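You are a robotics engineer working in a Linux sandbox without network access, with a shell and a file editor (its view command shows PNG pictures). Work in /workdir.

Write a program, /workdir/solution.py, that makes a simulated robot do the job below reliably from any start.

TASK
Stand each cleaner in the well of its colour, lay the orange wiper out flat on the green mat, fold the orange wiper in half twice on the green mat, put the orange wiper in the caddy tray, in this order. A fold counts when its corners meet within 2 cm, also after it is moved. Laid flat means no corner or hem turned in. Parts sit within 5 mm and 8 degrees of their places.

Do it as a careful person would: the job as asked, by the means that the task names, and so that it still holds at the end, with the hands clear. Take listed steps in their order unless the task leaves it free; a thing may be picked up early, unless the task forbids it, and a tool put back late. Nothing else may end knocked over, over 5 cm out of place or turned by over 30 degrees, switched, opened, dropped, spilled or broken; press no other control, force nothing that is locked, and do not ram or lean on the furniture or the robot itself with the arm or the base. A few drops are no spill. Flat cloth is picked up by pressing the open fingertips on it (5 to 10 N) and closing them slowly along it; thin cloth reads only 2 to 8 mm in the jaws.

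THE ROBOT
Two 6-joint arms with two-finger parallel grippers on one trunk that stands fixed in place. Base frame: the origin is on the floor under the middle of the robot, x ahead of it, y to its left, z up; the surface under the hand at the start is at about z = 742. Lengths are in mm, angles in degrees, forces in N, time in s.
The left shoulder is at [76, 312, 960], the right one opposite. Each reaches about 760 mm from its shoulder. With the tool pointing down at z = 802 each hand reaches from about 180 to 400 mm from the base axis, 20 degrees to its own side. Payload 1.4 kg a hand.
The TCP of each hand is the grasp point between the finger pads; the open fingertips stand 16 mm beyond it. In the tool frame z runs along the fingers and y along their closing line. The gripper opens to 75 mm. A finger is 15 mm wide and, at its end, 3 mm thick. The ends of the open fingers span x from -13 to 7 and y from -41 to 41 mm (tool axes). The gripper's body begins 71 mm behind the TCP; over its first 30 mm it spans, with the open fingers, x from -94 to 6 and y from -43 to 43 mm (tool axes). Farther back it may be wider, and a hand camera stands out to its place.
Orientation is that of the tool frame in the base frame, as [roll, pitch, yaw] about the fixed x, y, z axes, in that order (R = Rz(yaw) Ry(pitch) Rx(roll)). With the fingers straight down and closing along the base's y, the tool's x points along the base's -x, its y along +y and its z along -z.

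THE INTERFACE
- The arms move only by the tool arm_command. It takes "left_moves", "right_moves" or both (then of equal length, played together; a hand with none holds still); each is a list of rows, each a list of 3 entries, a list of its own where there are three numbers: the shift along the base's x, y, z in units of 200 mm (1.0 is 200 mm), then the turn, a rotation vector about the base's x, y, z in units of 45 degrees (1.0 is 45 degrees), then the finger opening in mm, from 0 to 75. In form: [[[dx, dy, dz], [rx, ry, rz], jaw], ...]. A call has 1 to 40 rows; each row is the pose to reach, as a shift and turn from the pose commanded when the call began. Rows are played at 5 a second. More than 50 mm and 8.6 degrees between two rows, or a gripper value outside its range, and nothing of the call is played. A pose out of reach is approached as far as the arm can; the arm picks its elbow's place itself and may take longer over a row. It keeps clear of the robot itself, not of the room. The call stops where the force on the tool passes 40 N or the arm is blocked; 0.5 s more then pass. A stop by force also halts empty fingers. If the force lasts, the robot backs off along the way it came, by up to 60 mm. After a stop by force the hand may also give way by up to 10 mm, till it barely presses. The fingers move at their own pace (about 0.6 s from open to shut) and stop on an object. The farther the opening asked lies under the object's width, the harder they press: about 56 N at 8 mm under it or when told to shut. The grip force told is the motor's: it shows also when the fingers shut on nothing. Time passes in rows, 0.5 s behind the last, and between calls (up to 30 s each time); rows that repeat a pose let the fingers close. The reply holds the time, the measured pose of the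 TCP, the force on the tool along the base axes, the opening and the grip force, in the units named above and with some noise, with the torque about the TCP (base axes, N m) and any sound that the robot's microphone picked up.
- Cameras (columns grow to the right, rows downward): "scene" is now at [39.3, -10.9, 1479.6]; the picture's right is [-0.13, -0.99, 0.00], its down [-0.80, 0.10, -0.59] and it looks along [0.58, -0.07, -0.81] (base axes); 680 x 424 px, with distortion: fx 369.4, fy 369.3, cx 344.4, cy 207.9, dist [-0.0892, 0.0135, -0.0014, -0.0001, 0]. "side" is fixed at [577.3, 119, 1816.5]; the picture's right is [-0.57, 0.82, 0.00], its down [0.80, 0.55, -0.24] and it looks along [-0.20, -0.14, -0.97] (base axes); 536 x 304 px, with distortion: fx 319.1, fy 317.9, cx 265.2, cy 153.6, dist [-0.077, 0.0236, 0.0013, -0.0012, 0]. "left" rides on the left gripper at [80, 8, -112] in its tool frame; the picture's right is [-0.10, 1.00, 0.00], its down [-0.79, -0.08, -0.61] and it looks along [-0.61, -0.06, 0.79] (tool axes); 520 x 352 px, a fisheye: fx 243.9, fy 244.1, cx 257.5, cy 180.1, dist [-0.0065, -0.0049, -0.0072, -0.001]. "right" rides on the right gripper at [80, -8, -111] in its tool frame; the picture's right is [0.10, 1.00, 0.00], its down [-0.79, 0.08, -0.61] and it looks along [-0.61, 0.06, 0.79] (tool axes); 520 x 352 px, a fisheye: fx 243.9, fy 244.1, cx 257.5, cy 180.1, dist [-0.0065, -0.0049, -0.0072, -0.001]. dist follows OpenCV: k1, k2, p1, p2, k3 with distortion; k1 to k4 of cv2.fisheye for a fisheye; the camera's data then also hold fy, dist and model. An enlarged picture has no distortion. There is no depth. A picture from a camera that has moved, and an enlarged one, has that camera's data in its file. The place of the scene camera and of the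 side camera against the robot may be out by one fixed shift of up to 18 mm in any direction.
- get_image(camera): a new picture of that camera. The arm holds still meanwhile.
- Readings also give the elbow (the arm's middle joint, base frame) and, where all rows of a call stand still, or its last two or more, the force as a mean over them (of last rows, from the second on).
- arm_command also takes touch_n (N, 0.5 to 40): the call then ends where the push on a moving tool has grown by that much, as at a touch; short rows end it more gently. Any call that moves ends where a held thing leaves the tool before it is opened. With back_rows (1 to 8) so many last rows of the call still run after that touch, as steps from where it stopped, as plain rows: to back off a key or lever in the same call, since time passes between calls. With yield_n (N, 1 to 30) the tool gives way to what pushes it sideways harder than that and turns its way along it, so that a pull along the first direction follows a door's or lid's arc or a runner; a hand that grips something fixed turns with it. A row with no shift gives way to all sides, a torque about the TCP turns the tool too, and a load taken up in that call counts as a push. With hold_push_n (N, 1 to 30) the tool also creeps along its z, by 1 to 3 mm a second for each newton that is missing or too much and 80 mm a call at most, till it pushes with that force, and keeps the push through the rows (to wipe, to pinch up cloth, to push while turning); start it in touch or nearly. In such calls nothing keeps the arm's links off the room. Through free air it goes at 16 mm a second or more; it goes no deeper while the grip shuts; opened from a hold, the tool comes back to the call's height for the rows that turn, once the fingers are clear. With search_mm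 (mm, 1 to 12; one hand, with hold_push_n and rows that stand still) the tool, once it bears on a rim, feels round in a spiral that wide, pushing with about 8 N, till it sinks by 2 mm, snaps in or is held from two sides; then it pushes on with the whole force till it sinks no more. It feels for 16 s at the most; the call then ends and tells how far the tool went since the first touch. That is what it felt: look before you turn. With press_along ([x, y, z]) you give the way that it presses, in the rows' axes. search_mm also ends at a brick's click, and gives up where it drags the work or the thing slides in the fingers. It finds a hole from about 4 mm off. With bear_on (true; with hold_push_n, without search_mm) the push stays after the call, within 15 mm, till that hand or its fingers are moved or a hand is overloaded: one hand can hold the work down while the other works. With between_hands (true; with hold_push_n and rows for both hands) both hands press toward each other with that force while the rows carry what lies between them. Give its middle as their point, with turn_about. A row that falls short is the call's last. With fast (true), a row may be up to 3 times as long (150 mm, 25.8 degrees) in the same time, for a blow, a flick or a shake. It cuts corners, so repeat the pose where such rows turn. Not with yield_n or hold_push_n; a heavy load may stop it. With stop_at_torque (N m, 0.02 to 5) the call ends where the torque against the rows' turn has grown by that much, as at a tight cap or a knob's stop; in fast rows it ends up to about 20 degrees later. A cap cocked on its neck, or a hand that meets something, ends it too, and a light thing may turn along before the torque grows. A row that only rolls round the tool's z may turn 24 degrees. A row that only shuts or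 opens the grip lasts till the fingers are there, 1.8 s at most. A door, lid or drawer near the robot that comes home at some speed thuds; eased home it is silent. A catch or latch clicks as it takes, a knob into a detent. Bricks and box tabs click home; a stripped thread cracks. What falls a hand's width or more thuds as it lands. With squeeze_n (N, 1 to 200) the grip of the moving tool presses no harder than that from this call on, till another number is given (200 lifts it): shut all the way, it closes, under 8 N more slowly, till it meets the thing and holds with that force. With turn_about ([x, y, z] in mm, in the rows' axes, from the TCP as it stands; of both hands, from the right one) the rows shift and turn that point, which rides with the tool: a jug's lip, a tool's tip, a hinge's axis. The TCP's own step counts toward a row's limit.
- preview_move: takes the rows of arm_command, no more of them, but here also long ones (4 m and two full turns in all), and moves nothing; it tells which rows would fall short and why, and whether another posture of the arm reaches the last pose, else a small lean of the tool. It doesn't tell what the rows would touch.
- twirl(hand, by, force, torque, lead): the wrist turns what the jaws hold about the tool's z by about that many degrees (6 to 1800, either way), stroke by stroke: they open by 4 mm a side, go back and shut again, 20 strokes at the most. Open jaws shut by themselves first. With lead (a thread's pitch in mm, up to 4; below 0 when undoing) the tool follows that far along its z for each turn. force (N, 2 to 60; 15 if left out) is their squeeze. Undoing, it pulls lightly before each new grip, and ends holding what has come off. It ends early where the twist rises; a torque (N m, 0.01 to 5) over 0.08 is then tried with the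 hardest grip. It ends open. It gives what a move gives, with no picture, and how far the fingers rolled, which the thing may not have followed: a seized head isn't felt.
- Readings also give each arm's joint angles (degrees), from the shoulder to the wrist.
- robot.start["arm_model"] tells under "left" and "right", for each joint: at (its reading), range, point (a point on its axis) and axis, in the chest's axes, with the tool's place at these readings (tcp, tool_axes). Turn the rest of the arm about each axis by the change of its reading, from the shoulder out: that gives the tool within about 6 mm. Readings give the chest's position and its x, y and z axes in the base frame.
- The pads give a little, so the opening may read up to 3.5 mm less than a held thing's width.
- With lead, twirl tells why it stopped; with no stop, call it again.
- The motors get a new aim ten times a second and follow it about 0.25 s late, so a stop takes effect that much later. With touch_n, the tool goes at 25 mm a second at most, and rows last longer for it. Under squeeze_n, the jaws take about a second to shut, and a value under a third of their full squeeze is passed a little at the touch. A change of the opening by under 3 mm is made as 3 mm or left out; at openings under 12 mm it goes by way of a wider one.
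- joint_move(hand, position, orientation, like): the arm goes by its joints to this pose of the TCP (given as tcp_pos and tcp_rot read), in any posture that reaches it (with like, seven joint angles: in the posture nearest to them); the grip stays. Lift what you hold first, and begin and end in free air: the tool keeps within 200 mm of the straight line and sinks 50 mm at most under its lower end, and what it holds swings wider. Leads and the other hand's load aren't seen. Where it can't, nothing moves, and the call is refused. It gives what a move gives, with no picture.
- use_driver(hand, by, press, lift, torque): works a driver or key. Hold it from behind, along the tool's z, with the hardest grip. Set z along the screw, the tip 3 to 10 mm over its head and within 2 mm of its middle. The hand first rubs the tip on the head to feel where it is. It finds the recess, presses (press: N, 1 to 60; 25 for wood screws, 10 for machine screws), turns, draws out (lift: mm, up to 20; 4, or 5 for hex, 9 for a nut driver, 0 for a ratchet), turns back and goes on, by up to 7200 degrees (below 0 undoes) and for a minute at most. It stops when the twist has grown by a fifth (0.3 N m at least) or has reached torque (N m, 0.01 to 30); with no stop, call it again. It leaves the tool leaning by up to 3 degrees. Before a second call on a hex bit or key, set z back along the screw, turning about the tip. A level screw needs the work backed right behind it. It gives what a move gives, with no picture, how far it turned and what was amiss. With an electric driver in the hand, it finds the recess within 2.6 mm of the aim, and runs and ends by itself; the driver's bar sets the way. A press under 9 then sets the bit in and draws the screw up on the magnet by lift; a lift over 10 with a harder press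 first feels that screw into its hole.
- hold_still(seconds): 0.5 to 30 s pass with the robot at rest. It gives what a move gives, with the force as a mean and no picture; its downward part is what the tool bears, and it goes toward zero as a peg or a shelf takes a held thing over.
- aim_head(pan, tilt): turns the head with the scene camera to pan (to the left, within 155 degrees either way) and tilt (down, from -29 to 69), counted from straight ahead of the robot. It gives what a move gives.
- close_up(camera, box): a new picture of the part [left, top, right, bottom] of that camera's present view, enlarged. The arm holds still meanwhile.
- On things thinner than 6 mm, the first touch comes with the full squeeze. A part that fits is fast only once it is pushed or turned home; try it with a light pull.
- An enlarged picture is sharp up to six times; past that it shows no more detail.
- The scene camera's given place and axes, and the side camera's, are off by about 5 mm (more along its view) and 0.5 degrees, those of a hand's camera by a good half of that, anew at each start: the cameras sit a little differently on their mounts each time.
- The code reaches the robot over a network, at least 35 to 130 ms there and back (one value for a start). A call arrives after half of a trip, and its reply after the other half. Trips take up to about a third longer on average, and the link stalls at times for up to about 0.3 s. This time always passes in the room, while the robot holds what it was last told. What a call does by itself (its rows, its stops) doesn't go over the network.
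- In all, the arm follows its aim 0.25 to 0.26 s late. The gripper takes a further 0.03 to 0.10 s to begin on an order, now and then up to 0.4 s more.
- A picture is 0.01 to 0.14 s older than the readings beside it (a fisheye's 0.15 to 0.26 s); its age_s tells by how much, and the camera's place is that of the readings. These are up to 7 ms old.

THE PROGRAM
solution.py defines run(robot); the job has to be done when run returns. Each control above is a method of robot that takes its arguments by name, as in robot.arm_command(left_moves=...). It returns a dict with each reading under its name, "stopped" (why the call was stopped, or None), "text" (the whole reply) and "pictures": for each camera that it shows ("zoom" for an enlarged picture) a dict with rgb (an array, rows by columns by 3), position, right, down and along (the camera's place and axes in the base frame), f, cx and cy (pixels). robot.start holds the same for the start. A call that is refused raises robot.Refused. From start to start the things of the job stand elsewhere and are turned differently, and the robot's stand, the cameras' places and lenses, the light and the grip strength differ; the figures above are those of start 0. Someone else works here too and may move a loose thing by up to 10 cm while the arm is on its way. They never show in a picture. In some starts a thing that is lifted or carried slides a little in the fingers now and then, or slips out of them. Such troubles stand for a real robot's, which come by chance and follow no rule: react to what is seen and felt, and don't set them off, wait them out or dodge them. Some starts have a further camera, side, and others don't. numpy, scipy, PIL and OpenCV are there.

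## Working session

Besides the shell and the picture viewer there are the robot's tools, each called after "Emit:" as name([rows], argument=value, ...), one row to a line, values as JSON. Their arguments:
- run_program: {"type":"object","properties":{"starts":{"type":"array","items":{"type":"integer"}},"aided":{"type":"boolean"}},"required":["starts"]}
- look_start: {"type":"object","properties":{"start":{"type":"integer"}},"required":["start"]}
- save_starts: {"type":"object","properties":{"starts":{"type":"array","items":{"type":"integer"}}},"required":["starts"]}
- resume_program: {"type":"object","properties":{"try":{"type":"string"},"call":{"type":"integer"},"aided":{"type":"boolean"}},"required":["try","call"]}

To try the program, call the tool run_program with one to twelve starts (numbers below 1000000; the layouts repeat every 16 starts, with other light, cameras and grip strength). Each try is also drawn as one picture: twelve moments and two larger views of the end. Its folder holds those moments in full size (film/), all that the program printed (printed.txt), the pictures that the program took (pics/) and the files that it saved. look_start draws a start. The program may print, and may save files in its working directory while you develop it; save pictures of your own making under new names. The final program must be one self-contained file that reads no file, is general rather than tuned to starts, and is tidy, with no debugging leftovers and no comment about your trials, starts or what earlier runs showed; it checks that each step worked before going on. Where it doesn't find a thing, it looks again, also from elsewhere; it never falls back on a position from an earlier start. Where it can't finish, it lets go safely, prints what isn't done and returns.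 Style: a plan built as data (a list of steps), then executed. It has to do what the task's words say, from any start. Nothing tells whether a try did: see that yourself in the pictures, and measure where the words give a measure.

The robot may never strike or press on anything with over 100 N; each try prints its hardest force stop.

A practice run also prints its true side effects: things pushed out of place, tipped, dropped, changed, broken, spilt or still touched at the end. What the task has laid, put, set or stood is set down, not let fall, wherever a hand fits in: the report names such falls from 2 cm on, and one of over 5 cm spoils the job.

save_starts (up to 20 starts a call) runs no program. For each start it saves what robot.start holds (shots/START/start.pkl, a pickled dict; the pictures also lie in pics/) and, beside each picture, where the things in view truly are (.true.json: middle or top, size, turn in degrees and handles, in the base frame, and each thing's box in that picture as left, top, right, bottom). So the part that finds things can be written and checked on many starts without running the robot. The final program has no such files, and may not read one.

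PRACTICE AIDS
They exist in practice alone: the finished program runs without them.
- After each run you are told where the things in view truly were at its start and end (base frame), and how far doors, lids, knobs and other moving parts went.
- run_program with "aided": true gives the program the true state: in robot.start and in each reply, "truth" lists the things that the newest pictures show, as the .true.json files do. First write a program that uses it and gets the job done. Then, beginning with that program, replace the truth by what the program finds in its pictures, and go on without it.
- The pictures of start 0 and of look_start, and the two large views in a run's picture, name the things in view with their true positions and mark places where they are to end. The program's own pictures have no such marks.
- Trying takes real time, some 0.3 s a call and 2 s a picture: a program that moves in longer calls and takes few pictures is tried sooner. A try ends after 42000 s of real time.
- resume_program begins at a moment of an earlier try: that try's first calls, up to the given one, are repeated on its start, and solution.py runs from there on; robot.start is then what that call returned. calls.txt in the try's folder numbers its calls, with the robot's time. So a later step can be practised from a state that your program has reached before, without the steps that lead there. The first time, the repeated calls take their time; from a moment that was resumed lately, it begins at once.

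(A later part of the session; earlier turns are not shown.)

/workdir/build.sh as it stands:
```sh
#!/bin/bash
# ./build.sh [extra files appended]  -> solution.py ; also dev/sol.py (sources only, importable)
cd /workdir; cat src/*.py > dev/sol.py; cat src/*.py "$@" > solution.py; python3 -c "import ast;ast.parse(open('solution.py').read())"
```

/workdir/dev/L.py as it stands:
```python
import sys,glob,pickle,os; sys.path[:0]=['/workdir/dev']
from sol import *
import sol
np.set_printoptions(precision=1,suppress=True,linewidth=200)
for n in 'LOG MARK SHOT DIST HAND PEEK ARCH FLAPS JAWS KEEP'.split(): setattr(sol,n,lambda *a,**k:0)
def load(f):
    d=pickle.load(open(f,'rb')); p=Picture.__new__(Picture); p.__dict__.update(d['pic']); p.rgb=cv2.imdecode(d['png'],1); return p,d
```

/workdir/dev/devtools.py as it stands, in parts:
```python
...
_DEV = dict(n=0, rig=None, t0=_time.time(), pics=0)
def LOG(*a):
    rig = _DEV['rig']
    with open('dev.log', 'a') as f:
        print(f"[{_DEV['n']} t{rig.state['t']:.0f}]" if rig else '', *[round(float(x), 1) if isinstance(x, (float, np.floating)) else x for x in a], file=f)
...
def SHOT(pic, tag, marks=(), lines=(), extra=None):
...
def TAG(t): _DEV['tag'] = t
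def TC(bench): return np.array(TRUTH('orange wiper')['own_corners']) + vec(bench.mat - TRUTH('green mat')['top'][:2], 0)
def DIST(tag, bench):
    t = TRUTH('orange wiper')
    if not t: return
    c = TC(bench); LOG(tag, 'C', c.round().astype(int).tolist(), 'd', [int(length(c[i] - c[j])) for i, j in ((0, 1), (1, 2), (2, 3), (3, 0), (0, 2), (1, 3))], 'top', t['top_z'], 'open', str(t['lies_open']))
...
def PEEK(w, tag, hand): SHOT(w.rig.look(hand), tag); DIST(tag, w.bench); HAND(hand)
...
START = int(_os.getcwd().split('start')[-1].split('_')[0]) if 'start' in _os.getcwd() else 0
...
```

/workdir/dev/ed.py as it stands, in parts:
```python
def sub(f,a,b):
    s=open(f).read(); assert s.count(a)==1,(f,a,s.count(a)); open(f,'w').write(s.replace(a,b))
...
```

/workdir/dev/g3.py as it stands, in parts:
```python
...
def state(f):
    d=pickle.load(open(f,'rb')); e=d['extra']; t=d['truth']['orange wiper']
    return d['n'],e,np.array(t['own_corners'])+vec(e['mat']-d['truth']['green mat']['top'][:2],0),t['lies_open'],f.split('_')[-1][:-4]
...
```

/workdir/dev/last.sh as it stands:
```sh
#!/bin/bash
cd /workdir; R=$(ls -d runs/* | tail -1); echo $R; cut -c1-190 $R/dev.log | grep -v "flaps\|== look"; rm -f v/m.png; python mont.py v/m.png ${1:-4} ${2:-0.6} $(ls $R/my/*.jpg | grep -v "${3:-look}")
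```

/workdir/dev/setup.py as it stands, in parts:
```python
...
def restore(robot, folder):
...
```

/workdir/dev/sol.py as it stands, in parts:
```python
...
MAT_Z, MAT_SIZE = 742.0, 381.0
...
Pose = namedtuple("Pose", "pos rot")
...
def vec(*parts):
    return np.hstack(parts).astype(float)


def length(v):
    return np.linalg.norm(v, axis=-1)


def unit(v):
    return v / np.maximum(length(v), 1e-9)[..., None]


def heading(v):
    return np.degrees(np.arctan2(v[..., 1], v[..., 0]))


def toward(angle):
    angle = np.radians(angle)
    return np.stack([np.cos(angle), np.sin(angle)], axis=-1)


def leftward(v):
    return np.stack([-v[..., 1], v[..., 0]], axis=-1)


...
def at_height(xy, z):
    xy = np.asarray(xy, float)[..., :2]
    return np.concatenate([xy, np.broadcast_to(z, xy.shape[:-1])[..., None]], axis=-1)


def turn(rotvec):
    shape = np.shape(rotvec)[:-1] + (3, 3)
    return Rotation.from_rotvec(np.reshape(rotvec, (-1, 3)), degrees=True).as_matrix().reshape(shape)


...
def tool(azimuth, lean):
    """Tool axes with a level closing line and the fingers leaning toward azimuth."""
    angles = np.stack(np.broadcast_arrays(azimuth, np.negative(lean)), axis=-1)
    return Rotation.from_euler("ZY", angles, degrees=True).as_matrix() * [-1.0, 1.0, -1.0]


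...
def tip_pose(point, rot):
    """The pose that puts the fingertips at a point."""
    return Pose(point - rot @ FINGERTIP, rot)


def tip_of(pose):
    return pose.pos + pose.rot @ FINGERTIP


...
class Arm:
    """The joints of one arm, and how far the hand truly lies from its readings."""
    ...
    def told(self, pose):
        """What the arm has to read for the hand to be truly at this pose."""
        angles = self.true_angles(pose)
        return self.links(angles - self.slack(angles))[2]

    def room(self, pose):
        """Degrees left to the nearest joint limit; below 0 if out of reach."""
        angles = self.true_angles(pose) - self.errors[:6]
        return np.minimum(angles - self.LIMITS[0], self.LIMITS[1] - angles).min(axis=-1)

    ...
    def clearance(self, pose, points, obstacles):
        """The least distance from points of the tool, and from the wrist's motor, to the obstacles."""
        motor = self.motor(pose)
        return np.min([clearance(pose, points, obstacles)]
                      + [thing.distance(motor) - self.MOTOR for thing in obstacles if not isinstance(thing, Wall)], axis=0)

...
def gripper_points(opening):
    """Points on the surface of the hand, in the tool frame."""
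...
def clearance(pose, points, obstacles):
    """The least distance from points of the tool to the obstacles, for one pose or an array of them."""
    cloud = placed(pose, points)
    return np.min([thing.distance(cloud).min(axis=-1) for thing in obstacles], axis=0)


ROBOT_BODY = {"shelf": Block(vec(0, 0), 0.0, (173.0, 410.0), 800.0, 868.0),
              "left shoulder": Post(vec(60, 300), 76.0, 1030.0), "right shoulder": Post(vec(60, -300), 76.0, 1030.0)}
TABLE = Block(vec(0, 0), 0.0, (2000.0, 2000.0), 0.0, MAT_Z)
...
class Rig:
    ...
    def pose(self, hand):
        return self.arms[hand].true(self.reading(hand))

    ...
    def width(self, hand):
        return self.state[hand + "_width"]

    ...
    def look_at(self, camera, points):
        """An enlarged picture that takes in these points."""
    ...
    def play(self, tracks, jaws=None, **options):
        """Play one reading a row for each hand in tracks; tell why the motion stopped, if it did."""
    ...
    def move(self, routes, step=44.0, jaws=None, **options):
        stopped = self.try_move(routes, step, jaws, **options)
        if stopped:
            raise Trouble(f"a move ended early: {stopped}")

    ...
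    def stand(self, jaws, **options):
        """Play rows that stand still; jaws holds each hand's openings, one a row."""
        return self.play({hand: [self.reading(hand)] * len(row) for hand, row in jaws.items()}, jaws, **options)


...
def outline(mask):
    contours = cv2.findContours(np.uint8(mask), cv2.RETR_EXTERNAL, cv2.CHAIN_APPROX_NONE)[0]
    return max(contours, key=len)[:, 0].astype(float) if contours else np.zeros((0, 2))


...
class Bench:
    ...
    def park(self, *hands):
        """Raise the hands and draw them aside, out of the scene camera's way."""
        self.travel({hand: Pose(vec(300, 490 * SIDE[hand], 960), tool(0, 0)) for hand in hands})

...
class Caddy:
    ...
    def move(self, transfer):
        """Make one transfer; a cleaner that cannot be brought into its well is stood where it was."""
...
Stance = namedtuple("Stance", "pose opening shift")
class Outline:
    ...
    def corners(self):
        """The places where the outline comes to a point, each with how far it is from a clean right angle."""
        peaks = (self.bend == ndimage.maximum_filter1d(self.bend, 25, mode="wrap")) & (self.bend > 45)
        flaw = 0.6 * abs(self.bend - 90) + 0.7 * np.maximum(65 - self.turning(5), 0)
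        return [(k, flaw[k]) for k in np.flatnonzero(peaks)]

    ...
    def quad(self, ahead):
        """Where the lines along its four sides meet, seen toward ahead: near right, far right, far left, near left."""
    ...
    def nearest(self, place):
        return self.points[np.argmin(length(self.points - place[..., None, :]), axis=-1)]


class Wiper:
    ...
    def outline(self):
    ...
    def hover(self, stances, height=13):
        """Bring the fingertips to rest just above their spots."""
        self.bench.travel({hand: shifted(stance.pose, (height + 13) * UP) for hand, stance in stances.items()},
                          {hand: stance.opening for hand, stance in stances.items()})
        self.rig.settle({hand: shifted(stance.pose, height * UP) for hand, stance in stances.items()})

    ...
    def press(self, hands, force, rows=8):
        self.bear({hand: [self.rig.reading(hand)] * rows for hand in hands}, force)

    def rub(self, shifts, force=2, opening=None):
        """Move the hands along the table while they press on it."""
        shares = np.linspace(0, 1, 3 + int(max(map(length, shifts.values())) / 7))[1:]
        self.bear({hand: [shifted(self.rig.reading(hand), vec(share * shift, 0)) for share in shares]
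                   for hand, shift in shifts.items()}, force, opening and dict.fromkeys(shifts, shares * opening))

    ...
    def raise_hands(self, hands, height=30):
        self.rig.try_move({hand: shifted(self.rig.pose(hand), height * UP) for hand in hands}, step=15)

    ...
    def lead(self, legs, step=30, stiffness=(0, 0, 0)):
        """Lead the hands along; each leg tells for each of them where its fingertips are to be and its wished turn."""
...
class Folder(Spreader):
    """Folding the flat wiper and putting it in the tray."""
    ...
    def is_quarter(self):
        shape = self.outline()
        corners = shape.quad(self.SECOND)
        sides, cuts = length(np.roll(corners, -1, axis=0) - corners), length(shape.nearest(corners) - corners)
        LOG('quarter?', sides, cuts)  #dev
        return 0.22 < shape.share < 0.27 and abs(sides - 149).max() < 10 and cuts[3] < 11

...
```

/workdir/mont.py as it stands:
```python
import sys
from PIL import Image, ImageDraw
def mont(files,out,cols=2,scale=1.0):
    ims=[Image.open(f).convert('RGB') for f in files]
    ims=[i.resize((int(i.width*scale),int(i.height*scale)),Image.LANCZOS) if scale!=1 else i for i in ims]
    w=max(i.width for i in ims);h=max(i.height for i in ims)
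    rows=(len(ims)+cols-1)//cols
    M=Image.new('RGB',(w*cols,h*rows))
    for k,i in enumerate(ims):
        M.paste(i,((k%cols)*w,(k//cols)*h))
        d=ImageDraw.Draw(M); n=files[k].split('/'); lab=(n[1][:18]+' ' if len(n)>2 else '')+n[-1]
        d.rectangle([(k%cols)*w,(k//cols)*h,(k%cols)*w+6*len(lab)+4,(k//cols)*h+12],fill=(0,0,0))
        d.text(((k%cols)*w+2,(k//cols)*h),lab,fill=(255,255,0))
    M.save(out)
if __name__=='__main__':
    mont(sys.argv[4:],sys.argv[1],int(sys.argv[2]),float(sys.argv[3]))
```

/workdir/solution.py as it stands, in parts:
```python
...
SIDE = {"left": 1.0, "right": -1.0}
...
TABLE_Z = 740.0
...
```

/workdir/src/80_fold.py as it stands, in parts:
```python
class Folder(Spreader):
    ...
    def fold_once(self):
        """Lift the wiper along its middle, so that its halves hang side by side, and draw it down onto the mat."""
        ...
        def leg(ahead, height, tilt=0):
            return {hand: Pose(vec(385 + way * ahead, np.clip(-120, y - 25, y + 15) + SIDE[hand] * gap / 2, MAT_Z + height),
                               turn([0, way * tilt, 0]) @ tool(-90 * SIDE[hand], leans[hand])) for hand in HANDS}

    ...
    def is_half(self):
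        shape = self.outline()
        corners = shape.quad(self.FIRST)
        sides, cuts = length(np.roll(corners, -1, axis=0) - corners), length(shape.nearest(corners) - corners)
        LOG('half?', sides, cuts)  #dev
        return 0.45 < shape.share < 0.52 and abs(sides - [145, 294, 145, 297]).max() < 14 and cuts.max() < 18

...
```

Emit:
resume_program(try="060_start77", call=102, aided=true)

```text
start 77: the program ran to its end; ended at 246 s after 29 calls; force stops 0; side effects: none; picture: runs/061_start77/film.png
truly, at the start (base frame, mm): contact cleaner can middle [674.0, 68.0, 802.0], turned -38.0 degrees; alcohol bottle middle [613.0, 153.0, 790.0], turned 20.0 degrees; swab tube middle [512.0, 53.0, 785.0], turned 20.0 degrees; grease pen middle [504.0, 214.0, 795.0], turned -81.0 degrees; orange wiper middle [313.0, -187.0, 757.0], its own corners [[402.0, -110.0, 745.0], [382.0, -196.0, 743.0], [289.0, -248.0, 743.0], [199.0, -129.0, 743.0]], 36% lying open; green mat top [360.0, -195.0, 742.0], turned 90.0 degrees; caddy tray top [294.0, 130.0, 744.0], turned 90.0 degrees; blue lead middle [294.0, 433.0, 743.0]; brown lead middle [294.0, 535.0, 743.0]; black lead middle [294.0, 331.0, 743.0]; blue plug middle [422.0, 457.0, 746.0], turned -90.0 degrees; blue plug middle [422.0, 409.0, 746.0], turned -90.0 degrees; brown plug middle [422.0, 511.0, 746.0], turned -90.0 degrees; black plug middle [422.0, 355.0, 746.0], turned -90.0 degrees; brown plug middle [422.0, 559.0, 746.0], turned -90.0 degrees; black plug middle [422.0, 307.0, 746.0], turned -90.0 degrees
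truly, at the end (base frame, mm): contact cleaner can middle [674.0, 68.0, 802.0], turned -38.0 degrees; alcohol bottle middle [613.0, 153.0, 790.0], turned 20.0 degrees; swab tube middle [512.0, 53.0, 785.0], turned 20.0 degrees; grease pen middle [504.0, 214.0, 795.0], turned -81.0 degrees; orange wiper middle [396.0, -251.0, 749.0], its own corners [[332.0, -329.0, 747.0], [345.0, -310.0, 759.0], [325.0, -326.0, 743.0], [325.0, -313.0, 746.0]], 26% lying open; green mat top [360.0, -195.0, 742.0], turned 90.0 degrees; caddy tray top [294.0, 130.0, 744.0], turned 90.0 degrees; blue lead middle [294.0, 433.0, 743.0]; brown lead middle [294.0, 535.0, 743.0]; blue plug middle [422.0, 457.0, 746.0], turned -90.0 degrees; brown plug middle [422.0, 511.0, 746.0], turned -90.0 degrees; blue plug middle [422.0, 409.0, 746.0], turned -90.0 degrees; brown plug middle [422.0, 559.0, 746.0], turned -90.0 degrees; black lead middle [294.0, 331.0, 743.0]; black plug middle [422.0, 355.0, 746.0], turned -90.0 degrees; blue work t-shirt middle [374.0, -716.0, 786.0], its own corners (two of the hem, then the upper outer ends) [[473.0, -759.0, 742.0], [440.0, -740.0, 741.0], [471.0, -676.0, 770.0], [470.0, -691.0, 744.0]], the middle of its top edge [315.0, -695.0, 819.0], 12% lying open
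```

```bash
cd /workdir && dev/last.sh 3 0.7
```

```text
runs/061_start77
[4 t212] down 39.4 -4.1
[4 t212]  right tip [400.1 -35.1 748.7] az -1.9 lean -0.0 F [-1.7, -1.1, 4.6] w 50.1 0.0
[5 t214] step 10.1 inner 37.8 roll -2.4
[5 t214]  right tip [400.7 -37.1 747.8] az -2.5 lean 0.1 F [3.3, 5.3, 7.3] w 42.9 0.1
[6 t215] step 5.7 inner 39.0 roll -2.4
[6 t215]  right tip [400.5 -41.7 748. ] az -2.7 lean -0.0 F [3.3, 5.7, 7.0] w 36.0 0.1
[7 t215] sweep C [[335, -15, 743], [341, -21, 743], [326, -318, 743], [327, -309, 746]] d [8, 297, 9, 294, 303, 288] top 757.0 open 0.5
[8 t216] step 4.5 inner 38.7 roll -2.2
[8 t216]  right tip [400.  -45.5 748.2] az -2.7 lean -0.1 F [3.5, 4.9, 7.6] w 27.9 0.0
[9 t217] step 4.2 inner 39.3 roll -1.8
[9 t217]  right tip [399.9 -49.8 748.4] az -2.7 lean -0.1 F [-0.2, 3.3, 5.4] w 20.4 0.1
[10 t217] sweep C [[354, -18, 751], [364, -28, 743], [326, -318, 743], [327, -309, 746]] d [16, 292, 9, 292, 301, 283] top 767.0 open 0.48
[11 t220] step 3.4 inner 41.4 roll -2.2
[11 t220]  right tip [399.5 -55.7 748.9] az -2.6 lean -0.3 F [-2.0, -0.1, 4.2] w 12.9 0.3
[12 t222] step 1.0 inner 40.1 roll -2.3
[12 t222]  right tip [399.4 -56.8 748.5] az -2.6 lean -0.0 F [2.7, 4.2, 7.1] w 8.1 0.0
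[13 t222] sweep C [[359, -33, 787], [371, -33, 743], [326, -318, 743], [327, -309, 746]] d [45, 288, 9, 280, 290, 279] top 787.0 open 0.47
[16 t225] up C [[360, -80, 815], [367, -38, 776], [326, -318, 743], [327, -305, 746]] d [57, 284, 13, 237, 250, 271] top 815.0 open 0.44
[16 t225]  right tip [398.3 -62.7 773.8] az -2.1 lean -0.3 F [3.6, 3.1, -1.3] w 3.3 41.5
[18 t229] over C [[340, -313, 777], [350, -289, 777], [326, -318, 743], [327, -305, 746]] d [26, 50, 13, 34, 37, 41] top 798.0 open 0.25
[18 t229]  right tip [ 393.2 -280.5  766.9] az -1.5 lean 0.3 F [-3.1, 2.0, 0.8] w 3.3 40.7
[19 t229] held C [[340, -313, 777], [350, -289, 777], [326, -318, 743], [327, -305, 746]] d [26, 50, 13, 34, 37, 41] top 798.0 open 0.25
[19 t229] roll 39.0
[22 t242] ploughed C [[333, -321, 747], [346, -302, 759], [326, -318, 744], [326, -305, 746]] d [25, 29, 13, 17, 8, 24] top 788.0 open 0.26
[22 t242]  right tip [ 387.4 -326.2  751.4] az -1.7 lean -0.2 F [-1.6, -0.2, -1.0] w 16.2 0.0
[25 t246] q C [[333, -321, 747], [346, -302, 759], [326, -318, 743], [326, -305, 746]] d [25, 30, 13, 17, 8, 24] top 787.0 open 0.26
[26 t246] quarter? [144.6 149.5 149.4 148.9] [2.2 2.9 4.4 9.2]
```

View /workdir/v/m.png

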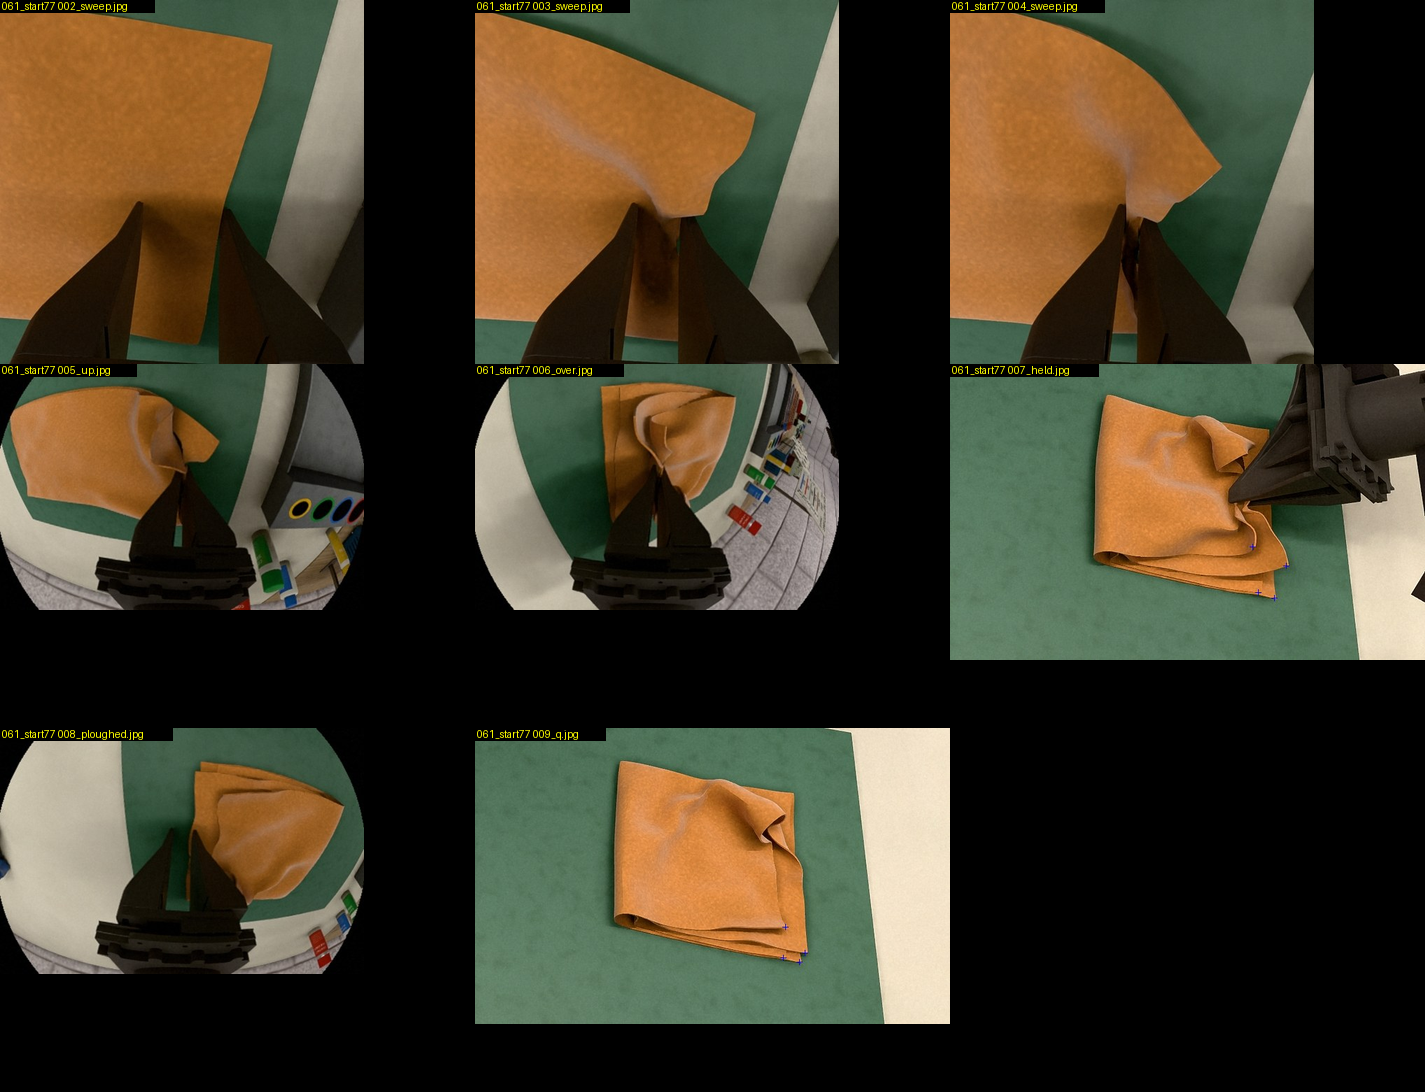

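```bash
cd /workdir && cd dev && cat > /tmp/r.py <<'E'
from L import *
a=Arm('right')
for x in (300,350,400):
  for y in (-450,-350,-250,-150,-50,45):
    row=[]
    for th in (60,50,40,0,-20,-30,-40,-50):
        p=tip_pose(vec(x,y,742+15*abs(np.sin(np.radians(th)))+2),turn([th,0,0])@tool(0,0))
        b=gripper_points(30); row.append(f"{a.room(p):4.0f}/{a.clearance(p,b[b[:,2]<-35],[TABLE,*ROBOT_BODY.values()]):3.0f}")
    print(x,y,*row)
E
PYTHONPATH=. python /tmp/r.py
```

```text
Traceback (most recent call last):
  File "/tmp/r.py", line 1, in <module>
    from L import *
  File "/workdir/dev/L.py", line 2, in <module>
    from sol import *
  File "/workdir/dev/sol.py", line 11, in <module>
    import cv2
ModuleNotFoundError: No module named 'cv2'
```

```bash
cd /workdir/dev && cp /tmp/r.py r_.py && python r_.py
```

```text
300 -450   -4/  8   10/ 19   22/ 28   49/ 28   40/ 21   38/ 21   30/ 21   20/ 19
300 -350   18/  8   30/ 19   37/ 21   40/ 21   39/ 21   40/ 21   31/ 21   23/ 19
300 -250   16/  8   23/ 19   31/ 21   40/ 21   47/ 21   44/ 21   37/ 21   30/ 19
300 -150   10/  8   20/ 19   30/ 21   49/ 21   43/ 21   33/ 21   22/ 21   10/ 19
300 -50   15/  8   24/ 19   34/ 21   53/ 21   29/ 21   15/ 21   -0/ 21  -22/ 19
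300 45   24/  8   32/ 19   40/ 21   41/ 21    7/ 21  -16/ 21  -23/ 21  -30/ 19
350 -450  -12/  8    3/ 19   17/ 28   55/ 55   50/ 44   40/ 37   30/ 28   20/ 19
350 -350   13/  8   25/ 19   35/ 28   53/ 55   50/ 44   40/ 37   31/ 28   22/ 19
350 -250   15/  8   22/ 19   31/ 28   53/ 55   50/ 44   43/ 37   35/ 28   25/ 19
350 -150   10/  8   20/ 19   30/ 28   55/ 55   38/ 44   28/ 37   17/ 28    3/ 19
350 -50   13/  8   23/ 19   33/ 28   47/ 55   23/ 44    8/ 37  -14/ 28  -27/ 19
350 45   21/  8   29/ 19   38/ 28   34/ 55  -13/ 44  -14/ 37  -22/ 28  -29/ 19
400 -450  -28/  8   -7/ 19    9/ 28   48/ 55   50/ 44   40/ 37   30/ 28   20/ 19
400 -350    6/  8   19/ 19   29/ 28   51/ 55   50/ 44   40/ 37   31/ 28   22/ 19
400 -250   14/  8   22/ 19   31/ 28   51/ 55   44/ 44   37/ 37   29/ 28   19/ 19
400 -150   10/  8   20/ 19   30/ 28   48/ 55   32/ 44   21/ 37    9/ 28   -8/ 19
400 -50   13/  8   23/ 19   33/ 28   39/ 55   13/ 44  -13/ 37  -18/ 28  -25/ 19
400 45   19/  8   27/ 19   36/ 28   18/ 55  -13/ 44  -13/ 37  -20/ 28  -28/ 19
```

```bash
cd /workdir && cat > dev/expW.py <<'E'

def ROLL(h): return np.degrees(np.arcsin(_DEV['rig'].pose(h).rot[2, 1]))
def ZOOM(w, tag, place, r=125): SHOT(w.rig.look_at('scene', at_height(place + r * toward(np.arange(4) * 90), 750)), tag, marks=TC(w.bench)); DIST(tag, w.bench)
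def scoop(self, TH=52, OPEN=24, F=3, UNDER=14, floor=MAT_Z):
    rig, bench, h = self.rig, self.bench, 'right'
    shape = self.outline(); corners = shape.quad(0)
    end, goal = (near + 0.5 * (far - near) for near, far in (corners[:2], corners[:1:-1]))
    end = shape.nearest(end); LOG('overhang', bench.mat[1] - MAT_SIZE / 2 - end[1])
    along, middle = unit(goal - end), (goal + end) / 2; way = vec(along, 0)
    rot = lambda th: turn(vec(-th * leftward(along), 0)) @ tool(heading(along) - 90, 0)
    lip = lambda w: vec(0, -w / 2, 16)
    def now(): return rig.pose(h).pos + rig.pose(h).rot @ lip(rig.width(h))
    def at(ahead, z, th, w): return Pose(at_height(end + ahead * along, z) - rot(th) @ lip(w), rot(th))
    def show(tag):
        LOG(tag, 'lip', (now()[:2] - end) @ along, now()[2], 'roll', ROLL(h), 'F', rig.state[h + '_ft_force'], 'w', rig.width(h))
        SHOT(rig.look_at(h, now() + 45 * np.vstack([np.eye(3), -np.eye(3)])), tag); DIST(tag, bench)
    self.hover({h: Stance(at(-14, floor + 2, TH, OPEN), OPEN, 0)}, 13); self.press([h], F); show('down')
    for goal_ in (4, UNDER):
        for _ in range(3):
            miss = goal_ - (now()[:2] - end) @ along
            if miss > 1.5: self.rub({h: (miss + 1) * along}, F)
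        show('in')
    rig.move({h: at(UNDER + 8, MAT_Z + 14, TH, OPEN)}, 4); show('lift')
    rig.play({h: [rig.arms[h].told(at(UNDER + 8, MAT_Z + 14, TH, w)) for w in (18, 12, 6, 0, 0)]}, {h: [18, 12, 6, 0, 0]}); show('shut')
    return end, goal, along, at, show
def run2(robot):
    rig, bench, _ = restore(robot, f'/workdir/runs/059_start{START}'); self = Folder(bench); h = 'right'
    end, goal, along, at, show = scoop(self)
    L = length(goal - end)
    for ahead, height, th in ((60, 75, 35), (L / 2, 110, 5), (L - 60, 75, -15), (L - 14, 24, -25)):
        p = at(ahead, MAT_Z + height, th, 0)
        self.lead([{h: Pose(tip_of(p), p.rot)}], 16, self.HEM); PEEK(self, 'over', h)
    ZOOM(self, 'held', goal - 70 * along); LOG('roll', ROLL(h))
    rig.stand({h: [16]})
    p = at(L + 12, MAT_Z + 14, -15, 0); self.lead([{h: Pose(tip_of(p), p.rot)}], 10)
    self.raise_hands([h], 45); bench.park(h); ZOOM(self, 'q', goal - 70 * along)
    TAG('look'); self.is_quarter()
E
./build.sh dev/devtools.py dev/setup.py dev/expW.py
```

```text
(no output)
```

Emit:
resume_program(try="060_start77", call=102, aided=true)

```text
start 77: the program ran to its end; ended at 236 s after 32 calls; force stops 0; side effects: none; picture: runs/062_start77/film.png
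truly, at the start (base frame, mm): contact cleaner can middle [674.0, 68.0, 802.0], turned -38.0 degrees; alcohol bottle middle [613.0, 153.0, 790.0], turned 20.0 degrees; swab tube middle [512.0, 53.0, 785.0], turned 20.0 degrees; grease pen middle [504.0, 214.0, 795.0], turned -81.0 degrees; orange wiper middle [313.0, -187.0, 757.0], its own corners [[402.0, -110.0, 745.0], [382.0, -196.0, 743.0], [289.0, -248.0, 743.0], [199.0, -129.0, 743.0]], 36% lying open; green mat top [360.0, -195.0, 742.0], turned 90.0 degrees; caddy tray top [294.0, 130.0, 744.0], turned 90.0 degrees; blue lead middle [294.0, 433.0, 743.0]; brown lead middle [294.0, 535.0, 743.0]; black lead middle [294.0, 331.0, 743.0]; blue plug middle [422.0, 457.0, 746.0], turned -90.0 degrees; blue plug middle [422.0, 409.0, 746.0], turned -90.0 degrees; brown plug middle [422.0, 511.0, 746.0], turned -90.0 degrees; black plug middle [422.0, 355.0, 746.0], turned -90.0 degrees; brown plug middle [422.0, 559.0, 746.0], turned -90.0 degrees; black plug middle [422.0, 307.0, 746.0], turned -90.0 degrees
truly, at the end (base frame, mm): contact cleaner can middle [674.0, 68.0, 802.0], turned -38.0 degrees; alcohol bottle middle [613.0, 153.0, 790.0], turned 20.0 degrees; swab tube middle [512.0, 53.0, 785.0], turned 20.0 degrees; grease pen middle [504.0, 214.0, 795.0], turned -81.0 degrees; orange wiper middle [392.0, -110.0, 749.0], its own corners [[333.0, -24.0, 743.0], [340.0, -29.0, 743.0], [294.0, -158.0, 743.0], [342.0, -18.0, 751.0]], 30% lying open; green mat top [360.0, -195.0, 742.0], turned 90.0 degrees; caddy tray top [294.0, 130.0, 744.0], turned 90.0 degrees; blue lead middle [294.0, 433.0, 743.0]; brown lead middle [294.0, 535.0, 743.0]; blue plug middle [422.0, 457.0, 746.0], turned -90.0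 degrees; brown plug middle [422.0, 511.0, 746.0], turned -90.0 degrees; blue plug middle [422.0, 409.0, 746.0], turned -90.0 degrees; brown plug middle [422.0, 559.0, 746.0], turned -90.0 degrees; black lead middle [294.0, 331.0, 743.0]; black plug middle [422.0, 355.0, 746.0], turned -90.0 degrees; blue work t-shirt middle [374.0, -716.0, 786.0], its own corners (two of the hem, then the upper outer ends) [[473.0, -759.0, 742.0], [440.0, -740.0, 741.0], [471.0, -676.0, 770.0], [470.0, -691.0, 744.0]], the middle of its top edge [315.0, -695.0, 819.0], 12% lying open
```

```bash
cd /workdir && dev/last.sh 4 0.65
```

```text
runs/062_start77
[1 t205] overhang -60.0
[4 t212] down lip -13.0 746.1 roll 52.7 F [-3.0, -0.1, 5.2] w 24.0
[5 t212] down C [[335, -14, 743], [341, -21, 743], [326, -318, 743], [327, -309, 746]] d [9, 297, 9, 295, 304, 288] top 757.0 open 0.5
[7 t214] in lip 6.1 746.4 roll 52.4 F [2.0, -6.0, 4.8] w 24.0
[8 t214] in C [[335, -14, 743], [341, -21, 743], [326, -318, 743], [327, -309, 746]] d [9, 297, 9, 295, 304, 288] top 757.0 open 0.5
[9 t216] in lip 14.3 746.2 roll 52.3 F [0.5, -4.5, 3.9] w 24.0
[10 t216] in C [[335, -14, 743], [341, -21, 743], [329, -318, 743], [330, -309, 745]] d [9, 297, 9, 295, 304, 288] top 758.0 open 0.5
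[11 t217] lift lip 24.2 750.6 roll 51.8 F [1.8, -1.6, -2.1] w 24.3
[12 t217] lift C [[335, -14, 743], [341, -21, 743], [334, -317, 744], [335, -307, 746]] d [9, 296, 10, 293, 303, 286] top 766.0 open 0.49
[13 t219] shut lip 22.5 757.4 roll 52.1 F [-1.4, 2.5, 1.4] w 2.7
[14 t219] shut C [[335, -15, 743], [341, -21, 743], [335, -318, 745], [342, -311, 753]] d [8, 297, 12, 296, 303, 290] top 767.0 open 0.5
[16 t221] over C [[335, -15, 743], [341, -21, 743], [335, -318, 744], [355, -290, 802]] d [8, 297, 67, 281, 303, 275] top 825.0 open 0.48
[16 t221]  right tip [ 397.5 -259.4  818.4] az -1.5 lean 0.2 F [3.5, -1.1, -1.3] w 2.7 10.4
[18 t224] over C [[335, -15, 743], [341, -21, 743], [304, -240, 743], [346, -186, 860]] d [8, 222, 135, 207, 227, 202] top 863.0 open 0.39
[18 t224]  right tip [ 401.3 -169.5  854.1] az -1.6 lean 0.1 F [-1.9, -1.3, -0.9] w 2.7 10.1
[20 t226] over C [[335, -15, 743], [341, -21, 743], [294, -162, 743], [345, -63, 817]] d [8, 148, 133, 88, 152, 85] top 824.0 open 0.32
[20 t226]  right tip [403.8 -79.5 818.4] az -1.7 lean -0.0 F [-4.3, -2.6, -0.5] w 2.7 10.2
[22 t228] over C [[334, -15, 743], [341, -21, 743], [296, -150, 743], [348, -18, 773]] d [9, 136, 145, 33, 140, 30] top 782.0 open 0.29
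[22 t228]  right tip [404.  -36.8 766.9] az -1.6 lean -0.5 F [4.4, 3.5, -0.8] w 2.7 10.2
[23 t228] held C [[334, -15, 743], [341, -21, 743], [296, -150, 743], [348, -18, 773]] d [9, 136, 145, 33, 140, 30] top 781.0 open 0.29
[23 t228] roll -11.2
[28 t236] q C [[334, -16, 743], [341, -21, 743], [295, -150, 743], [343, -10, 751]] d [8, 136, 148, 13, 139, 13] top 782.0 open 0.3
[29 t236] quarter? [142.4 133.4 207.8 184. ] [ 0.7  2.6  1.2 41.9]
```

View /workdir/v/m.png

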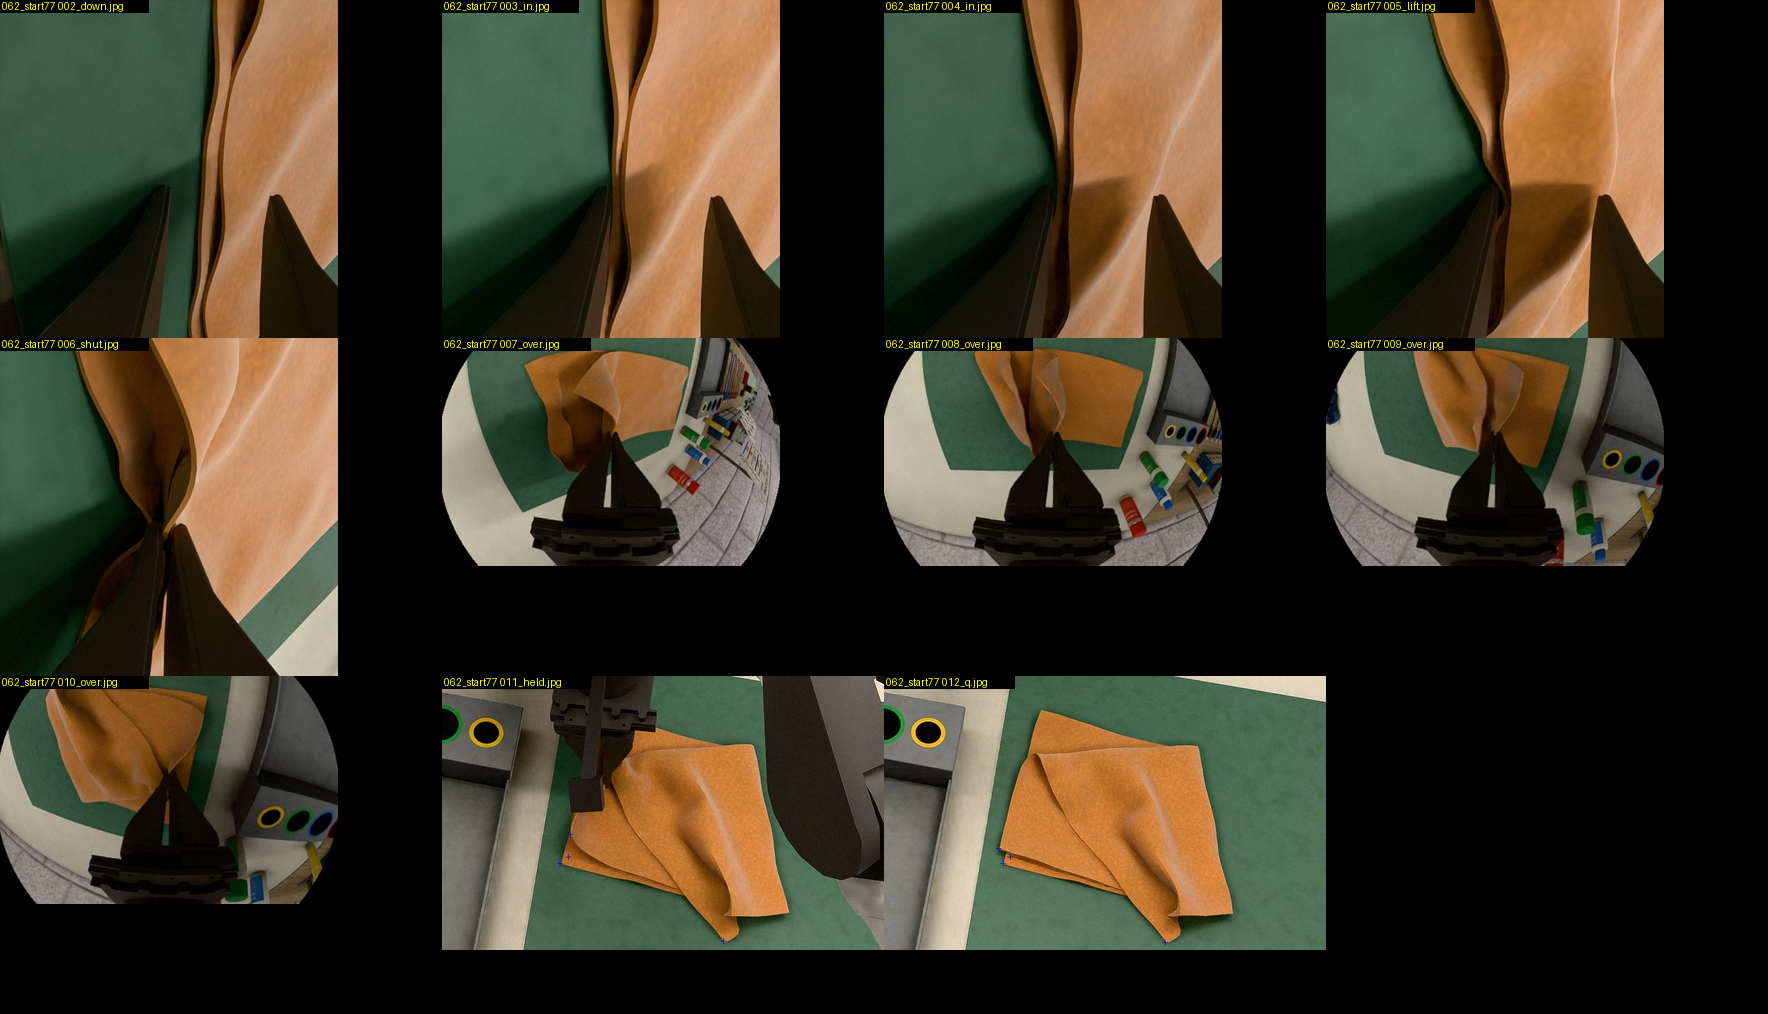

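```bash
cd /workdir && cp -r src old/src_062 && cd dev && python - <<'E'
from ed import *
sub('../src/80_fold.py',"vec(385 + way * ahead, np.clip(-120, y - 25, y + 15) + SIDE[hand] * gap / 2, MAT_Z + height)","vec(365 + way * ahead, y - MAT_SIZE / 2 - 9 + (SIDE[hand] + 1) * gap / 2, MAT_Z + height)")
sub('expW.py',"end, goal, along, at, show = scoop(self)","self.fold_once(); TAG('half'); self.is_half()\n    end, goal, along, at, show = scoop(self, UNDER=19, floor=TABLE_Z)")
sub('expW.py',"for goal_ in (4, UNDER):","for goal_ in (9, UNDER):")
E
cat ed.py; cd ..; ./build.sh dev/devtools.py dev/setup.py dev/expW.py; grep -n "365 + way" solution.py
```

```text
def sub(f,a,b):
    s=open(f).read(); assert s.count(a)==1,(f,a,s.count(a)); open(f,'w').write(s.replace(a,b))
def cut(f,start,end,new):
    s=open(f).read(); i=s.index(start); j=s.index(end,i) if end else len(s); open(f,'w').write(s[:i]+new+s[j:])
1651:            return {hand: Pose(vec(365 + way * ahead, y - MAT_SIZE / 2 - 9 + (SIDE[hand] + 1) * gap / 2, MAT_Z + height),
```

Emit:
resume_program(try="060_start77", call=79, aided=true)

```text
start 77: the program ran to its end; ended at 236 s after 53 calls; force stops 0; side effects: none; picture: runs/063_start77/film.png
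truly, at the start (base frame, mm): contact cleaner can middle [674.0, 68.0, 802.0], turned -38.0 degrees; alcohol bottle middle [613.0, 153.0, 790.0], turned 20.0 degrees; swab tube middle [512.0, 53.0, 785.0], turned 20.0 degrees; grease pen middle [504.0, 214.0, 795.0], turned -81.0 degrees; orange wiper middle [313.0, -187.0, 757.0], its own corners [[402.0, -110.0, 745.0], [382.0, -196.0, 743.0], [289.0, -248.0, 743.0], [199.0, -129.0, 743.0]], 36% lying open; green mat top [360.0, -195.0, 742.0], turned 90.0 degrees; caddy tray top [294.0, 130.0, 744.0], turned 90.0 degrees; blue lead middle [294.0, 433.0, 743.0]; brown lead middle [294.0, 535.0, 743.0]; black lead middle [294.0, 331.0, 743.0]; blue plug middle [422.0, 457.0, 746.0], turned -90.0 degrees; blue plug middle [422.0, 409.0, 746.0], turned -90.0 degrees; brown plug middle [422.0, 511.0, 746.0], turned -90.0 degrees; black plug middle [422.0, 355.0, 746.0], turned -90.0 degrees; brown plug middle [422.0, 559.0, 746.0], turned -90.0 degrees; black plug middle [422.0, 307.0, 746.0], turned -90.0 degrees
truly, at the end (base frame, mm): contact cleaner can middle [674.0, 68.0, 802.0], turned -38.0 degrees; alcohol bottle middle [613.0, 153.0, 790.0], turned 20.0 degrees; swab tube middle [512.0, 53.0, 785.0], turned 20.0 degrees; grease pen middle [504.0, 214.0, 795.0], turned -81.0 degrees; orange wiper middle [376.0, -169.0, 748.0], its own corners [[307.0, -103.0, 743.0], [323.0, -105.0, 743.0], [308.0, -98.0, 758.0], [318.0, -85.0, 744.0]], 26% lying open; green mat top [360.0, -195.0, 742.0], turned 90.0 degrees; caddy tray top [294.0, 130.0, 744.0], turned 90.0 degrees; brown lead middle [294.0, 535.0, 743.0]; blue lead middle [294.0, 433.0, 743.0]; brown plug middle [422.0, 511.0, 746.0], turned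 -90.0 degrees; blue plug middle [422.0, 457.0, 746.0], turned -90.0 degrees; brown plug middle [422.0, 559.0, 746.0], turned -90.0 degrees; blue plug middle [422.0, 409.0, 746.0], turned -90.0 degrees; black lead middle [294.0, 331.0, 743.0]; black plug middle [422.0, 355.0, 746.0], turned -90.0 degrees; blue work t-shirt middle [374.0, -716.0, 786.0], its own corners (two of the hem, then the upper outer ends) [[473.0, -759.0, 742.0], [440.0, -740.0, 741.0], [471.0, -676.0, 770.0], [470.0, -691.0, 744.0]], the middle of its top edge [315.0, -695.0, 819.0], 12% lying open
```

```bash
cd /workdir && dev/last.sh 4 0.65 'look\|zoom\|00._over' | tail -28
```

```text
[8 t175] NIP [2.1, 2.1]
[9 t175] overhang left [-134.4  133.6] -0.8 true [[-15, -127, 0], [-5, 122, 15], [290, 129, 7], [281, -125, 1]]
[10 t175] overhang right [-139.1  133.6] -5.5 true [[290, 126, 0], [280, -123, 15], [-15, -129, 7], [-6, 125, 1]]
[18 t196] == half 0.499 C [[309, -94, 743], [325, -97, 743], [304, -393, 741], [307, -389, 744]] d [16, 296, 5, 295, 299, 292] top 759.0 open 0.51
[20 t196] half? [148.6 292.5 150.2 294.5] [4.9 1.5 3.2 4.2]
[21 t196] overhang 15.8
[25 t205] down lip -12.9 742.8 roll 52.8 F [-1.8, 0.8, 6.0] w 24.0
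[26 t205] down C [[309, -94, 743], [325, -97, 743], [304, -393, 741], [307, -389, 744]] d [16, 296, 5, 295, 299, 292] top 759.0 open 0.51
[28 t208] in lip 10.9 743.0 roll 51.5 F [1.8, -6.5, 6.5] w 24.0
[29 t208] in C [[309, -94, 743], [325, -97, 743], [307, -393, 741], [309, -389, 744]] d [16, 296, 5, 295, 299, 292] top 759.0 open 0.51
[30 t210] in lip 17.8 743.2 roll 51.2 F [1.4, -12.5, 8.2] w 24.0
[31 t210] in C [[309, -94, 743], [325, -97, 743], [307, -394, 741], [308, -389, 743]] d [16, 297, 5, 295, 300, 292] top 759.0 open 0.5
[32 t212] lift lip 18.4 744.2 roll 48.8 F [-1.1, -10.2, 2.3] w 24.3
[33 t212] lift C [[309, -94, 743], [325, -97, 743], [307, -394, 741], [308, -389, 743]] d [16, 297, 5, 295, 300, 292] top 760.0 open 0.5
[34 t214] shut lip 37.7 761.9 roll 55.1 F [0.7, -1.0, -0.2] w 3.3
[35 t214] shut C [[309, -94, 743], [325, -97, 743], [324, -385, 741], [326, -383, 767]] d [16, 288, 26, 290, 291, 287] top 777.0 open 0.47
[37 t216] over C [[309, -94, 743], [325, -97, 743], [334, -374, 791], [338, -368, 809]] d [16, 281, 19, 283, 285, 279] top 834.0 open 0.44
[37 t216]  right tip [ 378.5 -332.2  819.3] az -0.7 lean 0.7 F [-1.1, 0.5, -0.8] w 2.4 57.5
[39 t219] over C [[309, -94, 743], [325, -97, 743], [333, -294, 854], [335, -280, 863]] d [16, 226, 16, 222, 229, 219] top 875.0 open 0.31
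[39 t219]  right tip [ 377.1 -246.3  852.3] az -0.9 lean -0.1 F [0.9, -0.3, -1.0] w 2.4 57.8
[41 t221] over C [[309, -94, 743], [325, -97, 743], [321, -192, 832], [326, -173, 842]] d [16, 130, 22, 127, 132, 124] top 850.0 open 0.26
[41 t221]  right tip [ 380.2 -161.6  820.4] az -1.2 lean -0.1 F [-2.7, -2.1, 0.6] w 2.4 57.9
[43 t223] over C [[309, -94, 743], [325, -97, 743], [309, -117, 771], [327, -84, 775]] d [16, 37, 37, 38, 36, 34] top 793.0 open 0.24
[43 t223]  right tip [ 379.6 -113.3  766.9] az -0.8 lean -0.3 F [-2.3, -1.9, 1.8] w 2.4 58.3
[44 t223] held C [[309, -94, 743], [325, -97, 743], [309, -117, 770], [327, -84, 775]] d [16, 37, 37, 38, 35, 34] top 793.0 open 0.24
[44 t223] roll -25.1
[49 t236] q C [[308, -95, 743], [324, -97, 743], [309, -90, 758], [319, -77, 744]] d [16, 22, 21, 21, 15, 20] top 774.0 open 0.26
[50 t236] quarter? [137.4 149.6 164.9 151.3] [ 1.2  0.4 11.5  9.7]
```

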